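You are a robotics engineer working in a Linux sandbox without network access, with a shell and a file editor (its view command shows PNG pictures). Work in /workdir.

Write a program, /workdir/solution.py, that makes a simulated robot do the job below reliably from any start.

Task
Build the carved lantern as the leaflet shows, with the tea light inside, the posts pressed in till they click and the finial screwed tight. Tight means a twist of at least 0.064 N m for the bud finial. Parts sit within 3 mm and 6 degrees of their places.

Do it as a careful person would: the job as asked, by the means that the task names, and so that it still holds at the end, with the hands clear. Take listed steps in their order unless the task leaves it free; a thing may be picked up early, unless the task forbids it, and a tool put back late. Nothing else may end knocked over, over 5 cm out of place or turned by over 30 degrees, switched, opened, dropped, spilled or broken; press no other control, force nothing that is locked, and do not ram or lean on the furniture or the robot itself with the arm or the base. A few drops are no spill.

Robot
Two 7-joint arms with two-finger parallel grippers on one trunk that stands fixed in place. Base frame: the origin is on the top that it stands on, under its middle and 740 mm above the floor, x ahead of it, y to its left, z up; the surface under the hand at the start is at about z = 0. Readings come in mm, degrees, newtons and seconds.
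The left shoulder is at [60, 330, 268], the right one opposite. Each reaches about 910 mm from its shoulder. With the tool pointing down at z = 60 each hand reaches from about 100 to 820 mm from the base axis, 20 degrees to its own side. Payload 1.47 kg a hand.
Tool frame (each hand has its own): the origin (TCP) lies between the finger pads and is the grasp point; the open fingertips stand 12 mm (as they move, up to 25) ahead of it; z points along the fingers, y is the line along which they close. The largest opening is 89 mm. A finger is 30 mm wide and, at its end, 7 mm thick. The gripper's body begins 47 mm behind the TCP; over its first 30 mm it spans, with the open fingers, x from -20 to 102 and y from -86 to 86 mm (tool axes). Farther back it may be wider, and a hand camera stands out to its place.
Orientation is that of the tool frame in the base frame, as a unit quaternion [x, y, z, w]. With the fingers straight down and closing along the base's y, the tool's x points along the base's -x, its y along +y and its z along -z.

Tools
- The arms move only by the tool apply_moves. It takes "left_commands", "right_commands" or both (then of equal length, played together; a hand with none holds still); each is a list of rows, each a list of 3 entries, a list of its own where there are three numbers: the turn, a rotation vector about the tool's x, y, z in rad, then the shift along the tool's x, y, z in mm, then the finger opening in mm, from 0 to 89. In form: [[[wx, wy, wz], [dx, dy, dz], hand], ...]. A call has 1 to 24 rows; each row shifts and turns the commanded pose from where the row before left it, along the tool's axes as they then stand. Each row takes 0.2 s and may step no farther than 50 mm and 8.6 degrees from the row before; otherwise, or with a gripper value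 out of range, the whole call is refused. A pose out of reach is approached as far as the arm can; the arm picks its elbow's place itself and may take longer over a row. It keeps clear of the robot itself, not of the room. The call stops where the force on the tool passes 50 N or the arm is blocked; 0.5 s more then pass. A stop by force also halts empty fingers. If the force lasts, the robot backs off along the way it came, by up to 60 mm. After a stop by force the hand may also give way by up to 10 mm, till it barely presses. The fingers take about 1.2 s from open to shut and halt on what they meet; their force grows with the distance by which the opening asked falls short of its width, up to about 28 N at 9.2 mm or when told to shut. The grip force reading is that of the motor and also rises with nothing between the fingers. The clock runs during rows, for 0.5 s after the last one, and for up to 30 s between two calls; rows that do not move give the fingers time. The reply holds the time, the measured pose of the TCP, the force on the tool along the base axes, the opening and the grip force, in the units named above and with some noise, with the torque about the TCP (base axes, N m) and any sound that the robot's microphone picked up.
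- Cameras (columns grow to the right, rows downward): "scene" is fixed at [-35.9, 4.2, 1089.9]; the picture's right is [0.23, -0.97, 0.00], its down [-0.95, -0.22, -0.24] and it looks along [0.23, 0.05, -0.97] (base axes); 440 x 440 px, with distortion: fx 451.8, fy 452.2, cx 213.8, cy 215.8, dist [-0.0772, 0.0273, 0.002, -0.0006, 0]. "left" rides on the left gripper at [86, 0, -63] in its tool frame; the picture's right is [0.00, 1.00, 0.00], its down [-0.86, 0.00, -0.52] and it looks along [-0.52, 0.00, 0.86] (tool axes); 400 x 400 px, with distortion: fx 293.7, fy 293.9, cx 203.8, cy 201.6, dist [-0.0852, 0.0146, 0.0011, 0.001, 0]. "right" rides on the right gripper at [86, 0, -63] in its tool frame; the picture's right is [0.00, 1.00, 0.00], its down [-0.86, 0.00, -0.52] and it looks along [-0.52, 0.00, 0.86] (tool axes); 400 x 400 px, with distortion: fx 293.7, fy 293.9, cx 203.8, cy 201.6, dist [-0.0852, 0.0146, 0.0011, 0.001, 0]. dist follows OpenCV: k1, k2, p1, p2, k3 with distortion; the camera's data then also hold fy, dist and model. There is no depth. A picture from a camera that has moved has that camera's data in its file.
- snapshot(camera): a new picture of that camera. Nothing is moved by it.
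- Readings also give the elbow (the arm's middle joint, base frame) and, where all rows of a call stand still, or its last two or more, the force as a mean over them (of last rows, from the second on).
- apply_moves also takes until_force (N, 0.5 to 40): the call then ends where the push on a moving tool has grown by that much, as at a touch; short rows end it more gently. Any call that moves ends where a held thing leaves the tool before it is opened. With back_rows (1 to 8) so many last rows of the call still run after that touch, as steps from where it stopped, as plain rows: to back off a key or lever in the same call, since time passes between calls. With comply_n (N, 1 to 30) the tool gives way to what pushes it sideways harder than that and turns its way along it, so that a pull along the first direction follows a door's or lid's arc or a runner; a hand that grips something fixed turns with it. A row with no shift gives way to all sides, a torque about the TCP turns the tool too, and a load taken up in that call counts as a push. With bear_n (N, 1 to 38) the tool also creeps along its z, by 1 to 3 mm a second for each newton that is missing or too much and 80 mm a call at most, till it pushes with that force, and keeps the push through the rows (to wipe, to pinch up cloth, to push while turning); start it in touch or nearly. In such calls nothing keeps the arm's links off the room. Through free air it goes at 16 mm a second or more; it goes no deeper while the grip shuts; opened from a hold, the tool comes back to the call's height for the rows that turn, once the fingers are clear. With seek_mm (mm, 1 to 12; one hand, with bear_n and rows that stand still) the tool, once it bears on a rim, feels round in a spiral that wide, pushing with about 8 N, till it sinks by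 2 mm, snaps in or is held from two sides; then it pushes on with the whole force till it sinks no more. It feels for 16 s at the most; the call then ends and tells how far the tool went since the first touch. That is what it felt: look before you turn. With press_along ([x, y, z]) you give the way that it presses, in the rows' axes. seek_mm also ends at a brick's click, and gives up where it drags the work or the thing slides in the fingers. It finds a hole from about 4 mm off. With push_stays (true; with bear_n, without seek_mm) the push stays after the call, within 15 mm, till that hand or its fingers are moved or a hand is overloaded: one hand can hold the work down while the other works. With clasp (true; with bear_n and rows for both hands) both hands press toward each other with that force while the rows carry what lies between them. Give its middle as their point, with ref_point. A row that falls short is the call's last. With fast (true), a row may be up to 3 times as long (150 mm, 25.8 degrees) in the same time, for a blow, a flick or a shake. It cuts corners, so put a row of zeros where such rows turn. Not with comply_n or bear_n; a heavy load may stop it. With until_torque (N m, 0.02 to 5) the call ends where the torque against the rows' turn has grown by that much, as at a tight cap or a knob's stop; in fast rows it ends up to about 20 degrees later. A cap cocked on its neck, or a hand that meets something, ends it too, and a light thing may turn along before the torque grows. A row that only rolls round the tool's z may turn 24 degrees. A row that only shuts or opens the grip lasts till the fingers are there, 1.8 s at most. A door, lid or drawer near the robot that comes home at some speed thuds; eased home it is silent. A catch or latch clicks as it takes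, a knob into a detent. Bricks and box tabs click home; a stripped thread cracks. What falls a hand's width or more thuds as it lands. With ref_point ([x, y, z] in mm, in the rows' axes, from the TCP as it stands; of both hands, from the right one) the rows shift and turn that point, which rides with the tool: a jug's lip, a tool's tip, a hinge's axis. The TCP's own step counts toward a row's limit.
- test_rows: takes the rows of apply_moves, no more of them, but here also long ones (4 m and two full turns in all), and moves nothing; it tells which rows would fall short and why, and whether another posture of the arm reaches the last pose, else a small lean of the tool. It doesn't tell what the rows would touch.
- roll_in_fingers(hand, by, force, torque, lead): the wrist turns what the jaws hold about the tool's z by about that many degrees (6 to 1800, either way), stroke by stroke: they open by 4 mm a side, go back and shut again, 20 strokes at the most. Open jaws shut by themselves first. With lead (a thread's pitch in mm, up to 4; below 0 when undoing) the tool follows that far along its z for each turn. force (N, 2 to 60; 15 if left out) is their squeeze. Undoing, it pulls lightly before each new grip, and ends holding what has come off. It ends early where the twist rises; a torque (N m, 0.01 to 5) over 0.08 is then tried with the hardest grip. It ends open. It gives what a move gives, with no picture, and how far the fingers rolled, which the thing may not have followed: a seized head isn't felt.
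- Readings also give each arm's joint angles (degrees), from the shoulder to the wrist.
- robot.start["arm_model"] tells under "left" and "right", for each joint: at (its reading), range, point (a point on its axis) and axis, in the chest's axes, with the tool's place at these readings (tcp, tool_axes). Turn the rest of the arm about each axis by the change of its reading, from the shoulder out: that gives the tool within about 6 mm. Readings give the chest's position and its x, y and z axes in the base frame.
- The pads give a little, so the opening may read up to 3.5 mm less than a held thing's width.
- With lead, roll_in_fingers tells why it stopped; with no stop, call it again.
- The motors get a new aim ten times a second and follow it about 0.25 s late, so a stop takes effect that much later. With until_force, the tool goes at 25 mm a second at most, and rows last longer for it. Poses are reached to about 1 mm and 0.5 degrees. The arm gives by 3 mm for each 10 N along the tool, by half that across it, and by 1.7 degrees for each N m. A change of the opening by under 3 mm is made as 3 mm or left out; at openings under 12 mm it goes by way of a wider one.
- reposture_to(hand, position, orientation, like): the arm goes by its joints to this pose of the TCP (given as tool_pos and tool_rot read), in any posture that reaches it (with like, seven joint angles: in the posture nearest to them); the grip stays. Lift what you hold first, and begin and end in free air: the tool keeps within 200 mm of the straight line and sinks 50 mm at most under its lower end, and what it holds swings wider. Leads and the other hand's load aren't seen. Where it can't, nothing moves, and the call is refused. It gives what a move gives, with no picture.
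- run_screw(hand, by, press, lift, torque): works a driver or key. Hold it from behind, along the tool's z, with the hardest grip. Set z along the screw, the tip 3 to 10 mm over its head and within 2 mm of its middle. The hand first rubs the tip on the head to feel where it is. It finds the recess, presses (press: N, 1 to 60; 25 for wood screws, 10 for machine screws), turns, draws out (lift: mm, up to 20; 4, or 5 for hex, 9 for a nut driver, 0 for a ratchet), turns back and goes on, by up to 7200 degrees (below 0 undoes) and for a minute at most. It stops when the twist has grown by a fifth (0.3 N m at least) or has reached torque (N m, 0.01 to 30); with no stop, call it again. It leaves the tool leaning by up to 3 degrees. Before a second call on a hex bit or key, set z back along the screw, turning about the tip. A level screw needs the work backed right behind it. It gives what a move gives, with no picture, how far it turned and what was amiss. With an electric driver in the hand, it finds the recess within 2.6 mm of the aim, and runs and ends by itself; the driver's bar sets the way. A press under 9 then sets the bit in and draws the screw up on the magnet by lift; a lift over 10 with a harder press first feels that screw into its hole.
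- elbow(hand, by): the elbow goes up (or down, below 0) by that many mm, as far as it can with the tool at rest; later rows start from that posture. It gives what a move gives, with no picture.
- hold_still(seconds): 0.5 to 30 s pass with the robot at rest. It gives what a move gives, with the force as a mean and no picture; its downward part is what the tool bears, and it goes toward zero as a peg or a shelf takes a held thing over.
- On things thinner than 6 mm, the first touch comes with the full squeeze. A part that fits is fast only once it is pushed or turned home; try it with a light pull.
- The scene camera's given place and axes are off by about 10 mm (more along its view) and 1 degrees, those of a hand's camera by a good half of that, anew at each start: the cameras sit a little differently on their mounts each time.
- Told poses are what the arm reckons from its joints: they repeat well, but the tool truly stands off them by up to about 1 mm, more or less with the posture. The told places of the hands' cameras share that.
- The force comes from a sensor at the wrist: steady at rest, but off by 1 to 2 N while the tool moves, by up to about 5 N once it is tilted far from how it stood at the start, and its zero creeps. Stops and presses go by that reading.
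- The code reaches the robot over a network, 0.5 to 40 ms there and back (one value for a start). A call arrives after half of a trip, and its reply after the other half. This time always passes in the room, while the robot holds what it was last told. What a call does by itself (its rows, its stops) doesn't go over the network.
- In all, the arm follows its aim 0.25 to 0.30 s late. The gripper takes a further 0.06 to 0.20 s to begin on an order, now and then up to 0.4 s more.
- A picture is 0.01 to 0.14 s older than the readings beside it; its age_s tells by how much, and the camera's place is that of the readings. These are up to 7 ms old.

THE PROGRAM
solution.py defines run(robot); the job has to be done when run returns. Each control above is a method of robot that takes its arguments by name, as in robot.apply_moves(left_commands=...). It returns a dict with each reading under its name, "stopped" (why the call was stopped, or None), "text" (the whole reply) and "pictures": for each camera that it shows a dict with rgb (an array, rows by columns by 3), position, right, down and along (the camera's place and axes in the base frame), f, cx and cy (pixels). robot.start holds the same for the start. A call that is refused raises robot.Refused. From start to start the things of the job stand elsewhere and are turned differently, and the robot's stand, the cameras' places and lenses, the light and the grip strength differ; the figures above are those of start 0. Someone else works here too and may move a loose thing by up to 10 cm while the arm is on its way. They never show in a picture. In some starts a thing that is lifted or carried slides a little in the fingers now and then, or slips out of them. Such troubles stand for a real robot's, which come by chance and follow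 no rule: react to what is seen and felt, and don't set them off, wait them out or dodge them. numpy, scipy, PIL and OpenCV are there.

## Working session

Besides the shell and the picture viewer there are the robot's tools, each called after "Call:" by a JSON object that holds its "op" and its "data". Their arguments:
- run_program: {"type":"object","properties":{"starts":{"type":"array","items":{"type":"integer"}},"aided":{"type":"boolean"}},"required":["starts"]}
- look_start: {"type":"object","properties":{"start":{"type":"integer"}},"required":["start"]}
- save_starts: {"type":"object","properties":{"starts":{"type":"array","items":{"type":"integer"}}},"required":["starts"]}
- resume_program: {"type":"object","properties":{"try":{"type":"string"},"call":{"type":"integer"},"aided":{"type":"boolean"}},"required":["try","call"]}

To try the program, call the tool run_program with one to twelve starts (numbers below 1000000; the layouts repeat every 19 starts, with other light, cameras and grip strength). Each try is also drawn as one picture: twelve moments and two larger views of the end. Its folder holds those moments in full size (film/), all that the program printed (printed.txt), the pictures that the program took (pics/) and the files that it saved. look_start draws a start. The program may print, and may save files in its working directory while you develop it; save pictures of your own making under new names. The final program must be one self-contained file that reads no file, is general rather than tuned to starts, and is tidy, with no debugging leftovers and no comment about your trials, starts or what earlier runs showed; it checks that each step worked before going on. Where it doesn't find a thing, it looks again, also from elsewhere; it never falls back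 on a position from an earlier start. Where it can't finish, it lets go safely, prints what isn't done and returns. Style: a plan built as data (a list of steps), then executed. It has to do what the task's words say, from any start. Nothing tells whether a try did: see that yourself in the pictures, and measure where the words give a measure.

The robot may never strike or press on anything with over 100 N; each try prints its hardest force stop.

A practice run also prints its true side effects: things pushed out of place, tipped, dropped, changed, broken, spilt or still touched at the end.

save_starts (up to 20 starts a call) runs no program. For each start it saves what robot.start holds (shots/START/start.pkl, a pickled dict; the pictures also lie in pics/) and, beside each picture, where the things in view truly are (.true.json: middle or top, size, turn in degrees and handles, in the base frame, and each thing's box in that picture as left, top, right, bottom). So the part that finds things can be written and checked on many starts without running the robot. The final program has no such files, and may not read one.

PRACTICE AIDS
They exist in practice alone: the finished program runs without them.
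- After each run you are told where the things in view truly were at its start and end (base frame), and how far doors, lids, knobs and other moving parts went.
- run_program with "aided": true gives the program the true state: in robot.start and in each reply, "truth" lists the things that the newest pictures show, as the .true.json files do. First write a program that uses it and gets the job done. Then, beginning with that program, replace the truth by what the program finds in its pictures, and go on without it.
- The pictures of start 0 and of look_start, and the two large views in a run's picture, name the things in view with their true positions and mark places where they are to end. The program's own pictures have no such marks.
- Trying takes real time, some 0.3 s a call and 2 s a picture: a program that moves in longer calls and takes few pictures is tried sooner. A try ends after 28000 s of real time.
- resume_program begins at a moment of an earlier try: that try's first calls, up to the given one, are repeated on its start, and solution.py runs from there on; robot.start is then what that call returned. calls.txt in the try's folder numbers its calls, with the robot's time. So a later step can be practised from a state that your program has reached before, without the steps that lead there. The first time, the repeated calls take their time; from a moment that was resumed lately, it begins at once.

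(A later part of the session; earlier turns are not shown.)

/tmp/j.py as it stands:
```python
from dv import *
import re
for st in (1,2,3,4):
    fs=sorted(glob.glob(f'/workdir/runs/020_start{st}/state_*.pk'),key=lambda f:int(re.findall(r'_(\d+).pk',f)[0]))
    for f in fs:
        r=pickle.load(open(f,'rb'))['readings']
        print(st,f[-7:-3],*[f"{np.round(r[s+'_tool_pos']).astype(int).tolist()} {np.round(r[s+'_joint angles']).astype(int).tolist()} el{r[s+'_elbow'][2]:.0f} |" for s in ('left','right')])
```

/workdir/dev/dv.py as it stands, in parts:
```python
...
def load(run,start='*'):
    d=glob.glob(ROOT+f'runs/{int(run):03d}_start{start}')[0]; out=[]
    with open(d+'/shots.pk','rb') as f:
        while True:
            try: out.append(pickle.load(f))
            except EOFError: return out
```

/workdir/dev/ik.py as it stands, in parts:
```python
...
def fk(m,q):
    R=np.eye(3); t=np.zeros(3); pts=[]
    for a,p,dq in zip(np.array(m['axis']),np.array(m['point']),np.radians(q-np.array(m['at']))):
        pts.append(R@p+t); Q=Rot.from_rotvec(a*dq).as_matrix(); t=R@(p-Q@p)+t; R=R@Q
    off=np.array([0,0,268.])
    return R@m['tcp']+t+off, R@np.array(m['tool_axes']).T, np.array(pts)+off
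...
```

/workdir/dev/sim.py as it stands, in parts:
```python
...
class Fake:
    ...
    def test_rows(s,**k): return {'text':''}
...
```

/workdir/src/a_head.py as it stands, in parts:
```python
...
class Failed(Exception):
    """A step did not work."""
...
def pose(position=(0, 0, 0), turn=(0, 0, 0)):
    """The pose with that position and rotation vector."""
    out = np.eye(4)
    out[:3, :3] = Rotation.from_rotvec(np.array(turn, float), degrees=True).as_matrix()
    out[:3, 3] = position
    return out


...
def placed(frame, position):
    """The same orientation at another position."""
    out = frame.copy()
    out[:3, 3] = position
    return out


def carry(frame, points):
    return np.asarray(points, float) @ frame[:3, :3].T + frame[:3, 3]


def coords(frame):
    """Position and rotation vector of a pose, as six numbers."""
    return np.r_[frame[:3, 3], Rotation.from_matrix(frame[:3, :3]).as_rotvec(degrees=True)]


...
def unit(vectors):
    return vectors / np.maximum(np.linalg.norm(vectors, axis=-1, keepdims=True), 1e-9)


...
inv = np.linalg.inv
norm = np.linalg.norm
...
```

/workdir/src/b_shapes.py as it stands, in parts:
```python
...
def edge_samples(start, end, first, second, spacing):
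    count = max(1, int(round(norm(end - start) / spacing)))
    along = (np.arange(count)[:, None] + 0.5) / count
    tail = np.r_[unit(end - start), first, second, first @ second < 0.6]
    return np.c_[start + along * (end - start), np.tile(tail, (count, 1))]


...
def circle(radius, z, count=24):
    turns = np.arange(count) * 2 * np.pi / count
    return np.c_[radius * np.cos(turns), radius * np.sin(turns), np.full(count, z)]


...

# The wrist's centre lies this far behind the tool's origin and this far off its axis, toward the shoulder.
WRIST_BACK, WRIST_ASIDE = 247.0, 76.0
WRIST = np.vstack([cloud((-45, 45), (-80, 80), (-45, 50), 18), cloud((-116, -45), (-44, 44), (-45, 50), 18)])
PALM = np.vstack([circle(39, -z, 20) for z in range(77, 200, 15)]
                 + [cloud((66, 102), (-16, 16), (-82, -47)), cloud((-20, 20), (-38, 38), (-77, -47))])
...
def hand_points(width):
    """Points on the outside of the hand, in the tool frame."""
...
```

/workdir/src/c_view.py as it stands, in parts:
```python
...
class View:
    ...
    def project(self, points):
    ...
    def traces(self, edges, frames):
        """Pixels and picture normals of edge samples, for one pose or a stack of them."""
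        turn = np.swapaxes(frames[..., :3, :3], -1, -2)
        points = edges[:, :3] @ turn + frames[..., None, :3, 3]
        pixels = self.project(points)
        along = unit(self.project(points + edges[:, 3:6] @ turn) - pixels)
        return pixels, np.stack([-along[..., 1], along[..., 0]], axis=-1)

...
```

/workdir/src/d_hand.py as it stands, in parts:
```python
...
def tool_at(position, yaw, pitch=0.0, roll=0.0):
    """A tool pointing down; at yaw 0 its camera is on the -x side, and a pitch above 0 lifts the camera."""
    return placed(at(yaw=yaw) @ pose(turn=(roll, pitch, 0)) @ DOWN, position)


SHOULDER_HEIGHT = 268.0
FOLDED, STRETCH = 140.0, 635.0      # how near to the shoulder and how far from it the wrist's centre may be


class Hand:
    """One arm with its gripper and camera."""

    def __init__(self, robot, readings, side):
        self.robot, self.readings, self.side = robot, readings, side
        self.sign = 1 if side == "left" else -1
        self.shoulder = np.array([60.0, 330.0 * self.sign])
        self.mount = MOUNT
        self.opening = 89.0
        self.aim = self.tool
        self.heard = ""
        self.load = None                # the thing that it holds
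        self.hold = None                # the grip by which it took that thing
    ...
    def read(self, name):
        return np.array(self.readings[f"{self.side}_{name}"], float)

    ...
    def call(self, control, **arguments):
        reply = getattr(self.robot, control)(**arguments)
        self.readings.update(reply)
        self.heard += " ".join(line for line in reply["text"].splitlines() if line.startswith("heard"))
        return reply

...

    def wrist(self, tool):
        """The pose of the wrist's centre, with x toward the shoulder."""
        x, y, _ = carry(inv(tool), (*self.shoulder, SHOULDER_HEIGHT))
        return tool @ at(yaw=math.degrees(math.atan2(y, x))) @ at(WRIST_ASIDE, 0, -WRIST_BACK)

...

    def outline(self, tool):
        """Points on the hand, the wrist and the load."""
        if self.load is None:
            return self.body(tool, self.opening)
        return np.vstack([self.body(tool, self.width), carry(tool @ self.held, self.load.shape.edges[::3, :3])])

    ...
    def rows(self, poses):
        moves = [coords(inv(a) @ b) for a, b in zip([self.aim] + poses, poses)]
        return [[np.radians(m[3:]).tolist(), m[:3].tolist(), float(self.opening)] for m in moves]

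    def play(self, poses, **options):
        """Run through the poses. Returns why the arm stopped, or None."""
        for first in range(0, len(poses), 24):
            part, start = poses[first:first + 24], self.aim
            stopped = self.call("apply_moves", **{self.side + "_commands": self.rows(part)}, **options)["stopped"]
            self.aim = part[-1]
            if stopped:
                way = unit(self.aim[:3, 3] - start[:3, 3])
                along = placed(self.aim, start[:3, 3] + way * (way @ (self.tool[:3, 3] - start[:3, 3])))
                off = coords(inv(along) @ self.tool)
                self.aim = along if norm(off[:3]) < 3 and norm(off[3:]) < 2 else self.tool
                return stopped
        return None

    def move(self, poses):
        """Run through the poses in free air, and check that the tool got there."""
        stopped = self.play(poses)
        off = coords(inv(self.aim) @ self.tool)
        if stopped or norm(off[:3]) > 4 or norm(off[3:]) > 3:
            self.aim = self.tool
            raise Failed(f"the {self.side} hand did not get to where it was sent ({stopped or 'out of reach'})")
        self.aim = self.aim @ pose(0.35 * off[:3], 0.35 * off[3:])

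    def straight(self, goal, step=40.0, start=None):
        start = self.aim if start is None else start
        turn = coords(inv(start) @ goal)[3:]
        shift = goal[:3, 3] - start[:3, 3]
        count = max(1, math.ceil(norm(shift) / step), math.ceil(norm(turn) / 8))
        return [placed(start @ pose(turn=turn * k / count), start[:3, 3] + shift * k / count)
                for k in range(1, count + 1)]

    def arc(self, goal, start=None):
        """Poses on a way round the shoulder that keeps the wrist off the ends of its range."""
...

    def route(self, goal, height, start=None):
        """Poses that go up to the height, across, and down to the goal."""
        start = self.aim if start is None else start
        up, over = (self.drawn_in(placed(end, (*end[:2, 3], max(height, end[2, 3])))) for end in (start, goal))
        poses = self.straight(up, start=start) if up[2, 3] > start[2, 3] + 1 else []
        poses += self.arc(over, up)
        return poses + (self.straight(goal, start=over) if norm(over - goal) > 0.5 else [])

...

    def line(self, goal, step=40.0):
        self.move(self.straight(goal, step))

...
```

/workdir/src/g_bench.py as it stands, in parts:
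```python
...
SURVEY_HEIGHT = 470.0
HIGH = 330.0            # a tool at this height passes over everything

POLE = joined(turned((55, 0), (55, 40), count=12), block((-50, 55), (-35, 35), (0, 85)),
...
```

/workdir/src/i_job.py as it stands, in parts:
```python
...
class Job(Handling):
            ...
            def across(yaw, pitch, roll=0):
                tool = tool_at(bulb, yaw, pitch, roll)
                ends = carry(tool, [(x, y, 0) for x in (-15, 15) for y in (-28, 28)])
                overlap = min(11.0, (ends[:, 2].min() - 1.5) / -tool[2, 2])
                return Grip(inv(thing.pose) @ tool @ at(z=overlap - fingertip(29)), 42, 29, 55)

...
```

```bash
cd /workdir/dev; cp /tmp/j.py j1.py; python3 j1.py | awk '{k=$0; sub(/^[0-9] [_0-9]+ /,"",k); if(k!=p) print; p=k}' | tr -d ','
```

```text
1 e_79 [250 559 331] [-21 -39 -20 131 -13 86 14] el527 | [337 75 184] [66 22 -25 98 32 85 -142] el521 |
1 _102 [247 23 106] [40 -10 19 150 5 40 11] el565 | [250 -559 332] [-13 -41 -25 131 -16 87 18] el521 |
1 _123 [251 560 331] [-10 -42 -28 131 -18 88 20] el518 | [246 24 126] [41 -5 21 140 2 44 0] el564 |
1 _157 [252 560 329] [2 -46 -34 130 -24 90 27] el502 | [428 -451 55] [-14 2 3 165 -157 48 174] el559 |
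1 _178 [184 39 182] [61 -27 6 150 3 57 6] el552 | [250 -560 329] [-139 -25 65 108 -158 -84 152] el543 |
1 _184 [184 39 195] [60 -28 6 149 3 60 5] el551 | [250 -560 329] [-139 -25 65 108 -158 -84 152] el543 |
1 _206 [311 6 183] [49 -8 3 133 1 56 -8] el565 | [250 -560 329] [-139 -25 65 108 -158 -84 152] el543 |
1 _212 [313 4 194] [49 -9 3 132 1 56 -8] el566 | [250 -560 329] [-139 -25 65 108 -158 -84 152] el543 |
1 _233 [263 86 182] [43 -27 7 150 4 57 -12] el553 | [250 -560 329] [-139 -25 65 108 -158 -84 152] el543 |
1 _239 [265 84 195] [42 -28 7 149 4 59 -12] el551 | [250 -560 329] [-139 -25 65 108 -158 -84 152] el543 |
1 _260 [231 -40 187] [42 -9 23 133 4 56 3] el565 | [250 -560 329] [-139 -25 65 108 -158 -84 152] el543 |
1 _266 [233 -44 194] [41 -10 23 132 4 56 2] el565 | [250 -560 329] [-139 -25 65 108 -158 -84 152] el543 |
1 _289 [250 560 329] [-14 -40 -25 131 -16 87 18] el523 | [223 62 178] [-62 -59 90 102 -121 -84 168] el420 |
1 _310 [250 560 329] [-14 -40 -25 131 -16 87 18] el523 | [208 -2 179] [-51 -34 95 116 -142 -66 87] el507 |
1 _331 [250 560 329] [-14 -40 -25 131 -16 87 18] el523 | [286 45 178] [-76 -45 107 95 -136 -74 82] el465 |
1 _352 [250 560 329] [-14 -40 -25 131 -16 87 18] el523 | [270 -17 178] [-64 -56 84 115 -123 -81 151] el437 |
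2 e_79 [249 560 331] [15 -54 -40 129 -31 96 36] el473 | [362 112 182] [55 30 -14 86 30 86 -137] el498 |
2 _102 [273 55 106] [90 -15 -38 151 -14 41 12] el562 | [248 -559 331] [-16 -40 -23 131 -15 87 17] el523 |
2 _122 [275 57 126] [87 -18 -36 150 -14 45 12] el560 | [248 -559 331] [-16 -40 -23 131 -15 87 17] el523 |
2 _152 [459 360 56] [-10 43 -26 152 -60 -81 -2] el449 | [248 -559 331] [-16 -40 -23 131 -15 87 17] el523 |
2 _172 [237 4 182] [-59 -36 97 112 -140 -69 122] el500 | [248 -559 331] [-16 -40 -23 131 -15 87 17] el523 |
2 _178 [237 4 194] [-58 -37 95 111 -140 -71 121] el499 | [248 -559 331] [-16 -40 -23 131 -15 87 17] el523 |
2 _199 [222 96 183] [-40 -32 73 131 -145 -64 113] el524 | [248 -559 331] [-16 -40 -23 131 -15 87 17] el523 |
2 _205 [222 95 194] [-38 -32 72 130 -146 -66 114] el524 | [248 -559 331] [-16 -40 -23 131 -15 87 17] el523 |
2 _227 [328 19 182] [-81 -41 104 102 -138 -72 110] el482 | [248 -559 331] [-16 -40 -23 131 -15 87 17] el523 |
2 _233 [328 19 194] [-80 -41 102 101 -138 -74 110] el482 | [248 -559 331] [-16 -40 -23 131 -15 87 17] el523 |
2 _254 [313 110 182] [-73 -57 77 124 -124 -81 171] el439 | [248 -559 331] [-16 -40 -23 131 -15 87 17] el523 |
2 _260 [313 110 194] [-72 -56 76 124 -125 -82 171] el441 | [248 -559 331] [-16 -40 -23 131 -15 87 17] el523 |
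2 _282 [230 50 178] [-51 -24 94 121 -152 -61 128] el534 | [248 -559 331] [-16 -40 -23 131 -15 87 17] el523 |
2 _303 [266 102 179] [-63 -61 72 131 -123 -83 172] el425 | [248 -559 331] [-16 -40 -23 131 -15 87 17] el523 |
3 e_77 [250 560 330] [-28 -37 -16 132 -10 85 11] el532 | [366 188 187] [15 73 87 59 -43 100 -96] el349 |
3 e_99 [277 125 106] [22 -24 23 161 14 42 -1] el555 | [249 -560 329] [-153 62 138 128 -38 103 45] el438 |
3 _119 [277 125 126] [24 -27 20 159 13 47 -16] el552 | [249 -560 329] [-153 62 138 128 -38 103 45] el438 |
3 _151 [250 561 328] [-37 -36 -10 132 -5 84 6] el536 | [360 -339 55] [-113 -6 148 161 -76 59 164] el555 |
3 _173 [219 97 181] [15 -44 37 155 28 66 12] el506 | [251 -560 330] [-124 85 141 124 -51 127 66] el333 |
3 _179 [218 97 194] [16 -45 36 153 27 68 12] el505 | [251 -560 330] [-124 85 141 124 -51 127 66] el333 |
3 _202 [249 184 182] [11 -52 24 162 21 68 -1] el486 | [251 -560 330] [-124 85 141 124 -51 127 66] el333 |
3 _208 [249 183 194] [12 -52 23 161 20 70 0] el485 | [251 -560 330] [-124 85 141 124 -51 127 66] el333 |
3 _250 [330 152 188] [12 -44 26 163 19 42 2] el513 | [251 -560 330] [-124 85 141 124 -51 126 66] el333 |
3 _256 [335 152 196] [12 -43 25 161 18 43 2] el514 | [251 -560 330] [-124 85 141 124 -51 126 66] el333 |
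4 e_78 [250 559 331] [-23 -38 -19 132 -12 85 13] el528 | [409 36 188] [57 26 -27 93 33 88 -141] el512 |
4 _101 [309 -1 107] [29 0 24 138 0 41 10] el561 | [249 -560 331] [-15 -40 -25 131 -16 87 18] el523 |
4 _121 [308 0 126] [25 -3 28 138 2 44 8] el563 | [249 -560 331] [-15 -40 -25 131 -16 87 17] el523 |
4 _148 [495 382 41] [-13 48 27 150 40 -84 -7] el428 | [249 -560 331] [-15 -40 -25 131 -16 87 17] el523 |
```

```bash
cd /workdir/runs/020_start4; ls film; python3 - <<'E'
import pickle,numpy as np
from scipy.spatial import HalfspaceIntersection
from scipy.optimize import linprog
np.set_printoptions(precision=0,suppress=True)
st=pickle.load(open('state_148.pk','rb'))
for p in st['scenery']:
    r=linprog([0,0,0,-1],A_ub=np.c_[p[:,:3],np.ones(len(p))],b_ub=-p[:,3],bounds=[(None,None)]*3+[(0,None)])
    v=HalfspaceIntersection(p,r.x[:3]).intersections; print(v.min(0),v.max(0))
print(st['readings']['left_elbow'])
E
```

```text
00_0s.png
01_12s.png
02_25s.png
03_49s.png
04_62s.png
05_76s.png
06_102s.png
07_116s.png
08_131s.png
09_159s.png
10_179s.png
11_200s.png
[ 111. -690.   -0.] [ 153. -660.   28.]
[171. 588.  -0.] [372. 690.  28.]
[204. 474.  -0.] [237. 504.  28.]
[204. 534.  -0.] [240. 567.  28.]
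[ 240. -690.   -0.] [ 303. -666.   28.]
[273. 471.  -0.] [303. 504.  28.]
[273. 534.  -0.] [306. 567.  28.]
[339. 471.  -0.] [369. 504.  28.]
[336. 531.  -0.] [369. 567.  28.]
[ 357. -690.   -0.] [ 465. -654.   28.]
[402. 474.  -0.] [435. 507.  28.]
[402. 534.  -0.] [435. 567.  28.]
[411. 657.  -0.] [447. 690.  28.]
[487. 592.   0.] [687. 692. 268.]
[ 487. -272.   -0.] [687. 146. 268.]
[543. 120.  -0.] [579. 147.  28.]
[308.8, 364.9, 427.9]
```

View /workdir/runs/020_start4/film.png

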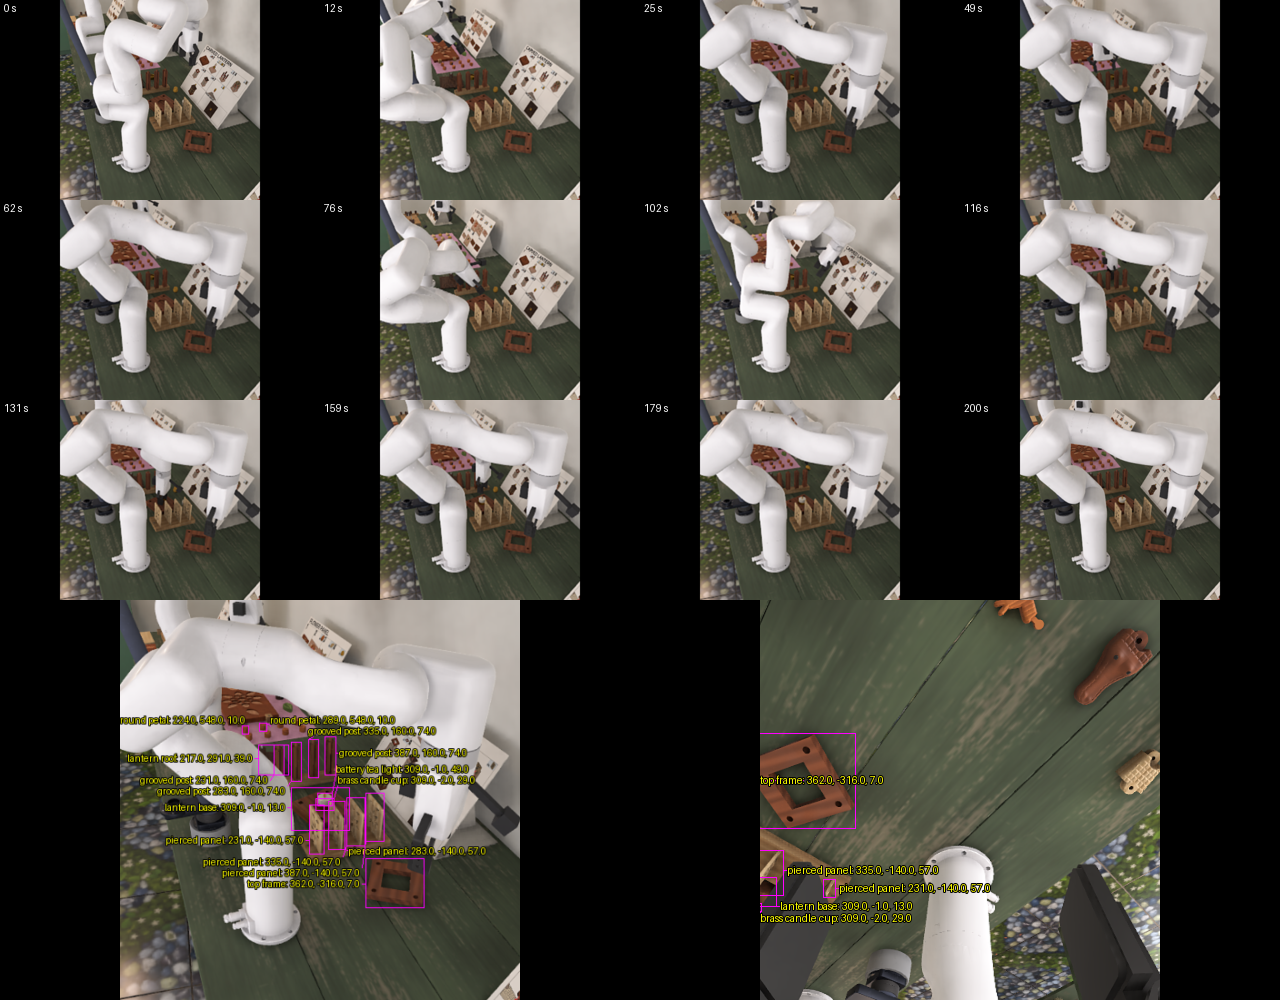

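```bash
cd /workdir; cp -r src bak/src_1830; python3 - <<'E'
import re
p='src/d_hand.py'; s=open(p).read()
old=s[s.index('SHOULDER_HEIGHT = 268.0'):s.index('class Hand:')]
s=s.replace(old,'''SHOULDER_HEIGHT = 268.0
UPPER_ARM, FOREARM = 293 + 52.5j, 342.5 - 77.5j     # length along the link's axis, and offset across it
FOLDED, STRETCH = 148.0, 635.0      # how near to the shoulder and how far from it the wrist's centre may be
HIGH = 330.0                        # a tool at this height passes over everything

# span: from the shoulder to the wrist's centre; wrist, forearm: the poses of those links.
Posture = namedtuple("Posture", "joints span wrist forearm")


def easy(posture):
    """Whether the posture keeps well within the joints' ranges."""
    roll, bend, turn = posture.joints[4:]
    return FOLDED < posture.span < STRETCH and abs(roll) < 70 and -80 < bend < 160 and abs(turn) < 150


''')
old=s[s.index('    def wrist(self, tool):'):s.index('    def outline(self, tool):')]
s=s.replace(old,'''    def posture(self, tool):
        """The plain way for the arm to give the tool this pose: elbow up, and the forearm rolled least.

        The wrist's centre lies on a circle round the tool's axis, where the wrist's hinge is square to the forearm.
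        Points of the arm's upright plane are complex numbers: height, and distance outward.
        """
        axis, up = tool[:3, 2], np.array([0.0, 0.0, 1.0])
        aside = circle(1, 0, 120) @ tool[:3, :3].T
        centre = tool[:3, 3] - WRIST_BACK * axis + WRIST_ASIDE * aside
        offset = centre - (*self.shoulder, SHOULDER_HEIGHT)
        outward, line = unit(offset * (1, 1, 0)), offset[:, 2] + 1j * norm(offset[:, :2], axis=1)
        upper, lower, span = abs(UPPER_ARM), abs(FOREARM), abs(line)
        cosine = np.clip((upper ** 2 + span ** 2 - lower ** 2) / (2 * upper * span), -1, 1)
        elbow = upper * line / span * np.exp(-1j * np.arccos(cosine))
        lean, slope = np.angle(elbow / UPPER_ARM), np.angle((line - elbow) / FOREARM)
        forearm = outward * np.sin(slope)[:, None] + up * np.cos(slope)[:, None]
        level, hinge = np.cross(up, outward), np.cross(axis, aside)
        roll = np.arctan2((np.cross(level, hinge) * forearm).sum(1), (level * hinge).sum(1))
        skew = (forearm * hinge).sum(1)
        k = np.argmin(np.abs(roll) + 10 * (skew * np.roll(skew, 1) > 0))
        bend = math.atan2(np.cross(forearm[k], axis) @ hinge[k], forearm[k] @ axis)
        joints = np.degrees([math.atan2(outward[k, 1], outward[k, 0]), lean[k], 0, (slope[k] - lean[k]) % math.tau,
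                             roll[k], bend, math.pi - k * math.tau / len(aside)])
        joints[::2] *= -self.sign
        return Posture(joints, span[k], along(centre[k], hinge[k], axis), along(centre[k], level[k], forearm[k]))

    def poised(self):
        """Whether the arm is near its plain posture."""
        off = np.abs(self.read("joint angles") - self.posture(self.tool).joints)
        return off[2] < 60 and off[4] < 45 and off[6] < 30

    def drawn_in(self, tool):
        """The pose, brought nearer to the shoulder as far as is needed to reach it."""
        for _ in range(20):
            excess = self.posture(tool).span - STRETCH
            if excess < 0:
                break
            tool = pose((*((excess + 1) * unit(self.shoulder - tool[:2, 3])), 0)) @ tool
        return tool

    def raised(self, tool, height):
        return self.drawn_in(placed(tool, (*tool[:2, 3], max(height, tool[2, 3]))))

    def body(self, tool, opening):
        """Points on the hand, the wrist and the forearm."""
        posture = self.posture(tool)
        return np.vstack([carry(tool, hand_points(round(opening))), carry(posture.wrist, WRIST),
                          carry(posture.forearm, SLEEVE)])

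''')
s=s.replace('"""Points on the hand, the wrist and the load."""','"""Points on the hand, the arm and the load."""')
old=s[s.index('    def route(self, goal, height, start=None):'):s.index('    def line(self, goal')]
s=s.replace(old,'''    def across(self, goal, height):
        """Poses that go up to the height, and across to the place over the goal."""
        up = self.raised(self.aim, height)
        return self.straight(up) + self.arc(self.raised(goal, height), up)

    def reaches(self, poses):
        """Whether the arm can run through the poses."""
        few = poses[::-math.ceil(len(poses) / 24)][::-1]
        return "fall short" not in self.robot.test_rows(**{self.side + "_commands": self.rows(few)})["text"]

    def unwind(self, goal):
        """Go by the joints, high above the table, to the plain posture over the goal."""
        height = HIGH + (0 if self.load is None else norm(self.held[:3, 3]))
        self.play(self.straight(self.raised(self.aim, height)))
        over = self.raised(goal, height)
        try:
            stopped = self.call("reposture_to", hand=self.side, position=over[:3, 3].tolist(),
                                orientation=Rotation.from_matrix(over[:3, :3]).as_quat().tolist(),
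                                like=self.posture(over).joints.tolist())["stopped"]
        except self.robot.Refused as refusal:
            print("refused", refusal)  # dev
            stopped = refusal
        self.aim = over
        self.arrive(stopped)

    def go(self, goal, height):
        """Go up to the height, across and down to the goal, unwinding the arm on the way if it needs that."""
        poses = self.across(goal, height)
        plain = self.reaches(poses)
        if plain:
            self.move(poses)
        if not (plain and self.poised()):
            self.unwind(goal)
        self.move(self.straight(self.raised(goal, height)) + self.straight(goal, start=self.raised(goal, height)))

''')
old=s[s.index('    def move(self, poses):'):s.index('    def straight(self')]
s=s.replace(old,'''    def arrive(self, stopped):
        """Check that the tool got to where it was sent."""
        off = coords(inv(self.aim) @ self.tool)
        if stopped or norm(off[:3]) > 4 or norm(off[3:]) > 3:
            self.aim = self.tool
            raise Failed(f"the {self.side} hand did not get to where it was sent ({stopped or 'it fell short'})")
        self.aim = self.aim @ pose(0.35 * off[:3], 0.35 * off[3:])

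    def move(self, poses):
        """Run through the poses in free air."""
        self.arrive(self.play(poses))

''')
s=s.replace("along = placed(self.aim, start[:3, 3] + way * (way @ (self.tool[:3, 3] - start[:3, 3])))\n                off = coords(inv(along) @ self.tool)\n                self.aim = along if","halt = placed(self.aim, start[:3, 3] + way * (way @ (self.tool[:3, 3] - start[:3, 3])))\n                off = coords(inv(halt) @ self.tool)\n                self.aim = halt if")
open(p,'w').write(s)
p='src/a_head.py'; s=open(p).read()
s=s.replace('''def carry(frame, points):''','''def along(position, y, z):
    """The pose with that position and those axes."""
    return np.vstack([np.c_[np.cross(y, z), y, z, position], (0, 0, 0, 1)])


def carry(frame, points):''')
open(p,'w').write(s)
p='src/b_shapes.py'; s=open(p).read()
s=s.replace("# The wrist's centre lies this far behind the tool's origin and this far off its axis, toward the shoulder.","# The wrist's centre lies this far behind the tool's origin and this far off its axis.")
s=s.replace("PALM = np.vstack(","SLEEVE = np.vstack([circle(50, -z, 12) for z in range(60, 350, 30)])\nPALM = np.vstack(")
s=s.replace("    along = (np.arange(count)[:, None] + 0.5) / count\n","    shares = (np.arange(count)[:, None] + 0.5) / count\n").replace("start + along * (end - start)","start + shares * (end - start)")
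open(p,'w').write(s)
p='src/c_view.py'; s=open(p).read()
s=s.replace("        along = unit(self.project(points + edges[:, 3:6] @ turn) - pixels)\n        return pixels, np.stack([-along[..., 1], along[..., 0]], axis=-1)","        tangents = unit(self.project(points + edges[:, 3:6] @ turn) - pixels)\n        return pixels, tangents[..., ::-1] * (-1, 1)")
open(p,'w').write(s)
p='src/g_bench.py'; s=open(p).read()
s=s.replace("HIGH = 330.0            # a tool at this height passes over everything\n","")
open(p,'w').write(s)
E
cd dev; cat > k1.py <<'E'
from dv import *
import ik
class Fake:
    start=pickle.load(open('/workdir/shots/0/start.pkl','rb'))
rng=np.random.default_rng(0)
for side in ('left','right'):
    h=Hand(Fake,dict(Fake.start),side); m=Fake.start['arm_model'][side]; errs=[]; t0=time.time()
    for k in range(300):
        T=tool_at((rng.uniform(150,500),rng.uniform(-400,400),rng.uniform(20,400)),rng.uniform(-180,180),rng.choice([0,0,-30,15,60]))
        p=h.posture(T)
        if not easy(p): continue
        P,R,pts=ik.fk(m,p.joints); errs.append([norm(P-T[:3,3]),norm(Rotation.from_matrix(R.T@T[:3,:3]).as_rotvec(degrees=True)),norm(pts[4]-p.wrist[:3,3])])
    print(side,len(errs),np.max(errs,0),np.mean(errs,0),time.time()-t0)
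h=Hand(Fake,dict(Fake.start),'left'); T=tool_at((495,382,41),-150,60); p=h.posture(T); print(p.joints,p.wrist[:3,3],h.body(T,29)[:,2].min())
E
python3 k1.py
```

```text
left 190 [15.81 10.45  0.13] [4.48 1.68 0.12] 0.13791847229003906
right 180 [10.91  4.55  0.09] [3.41 1.49 0.03] 0.13118672370910645
[ 15.93  41.94  -0.   153.56  40.97 -71.28  12.  ] [269.66 270.15 100.12] 15.556493943233416
```

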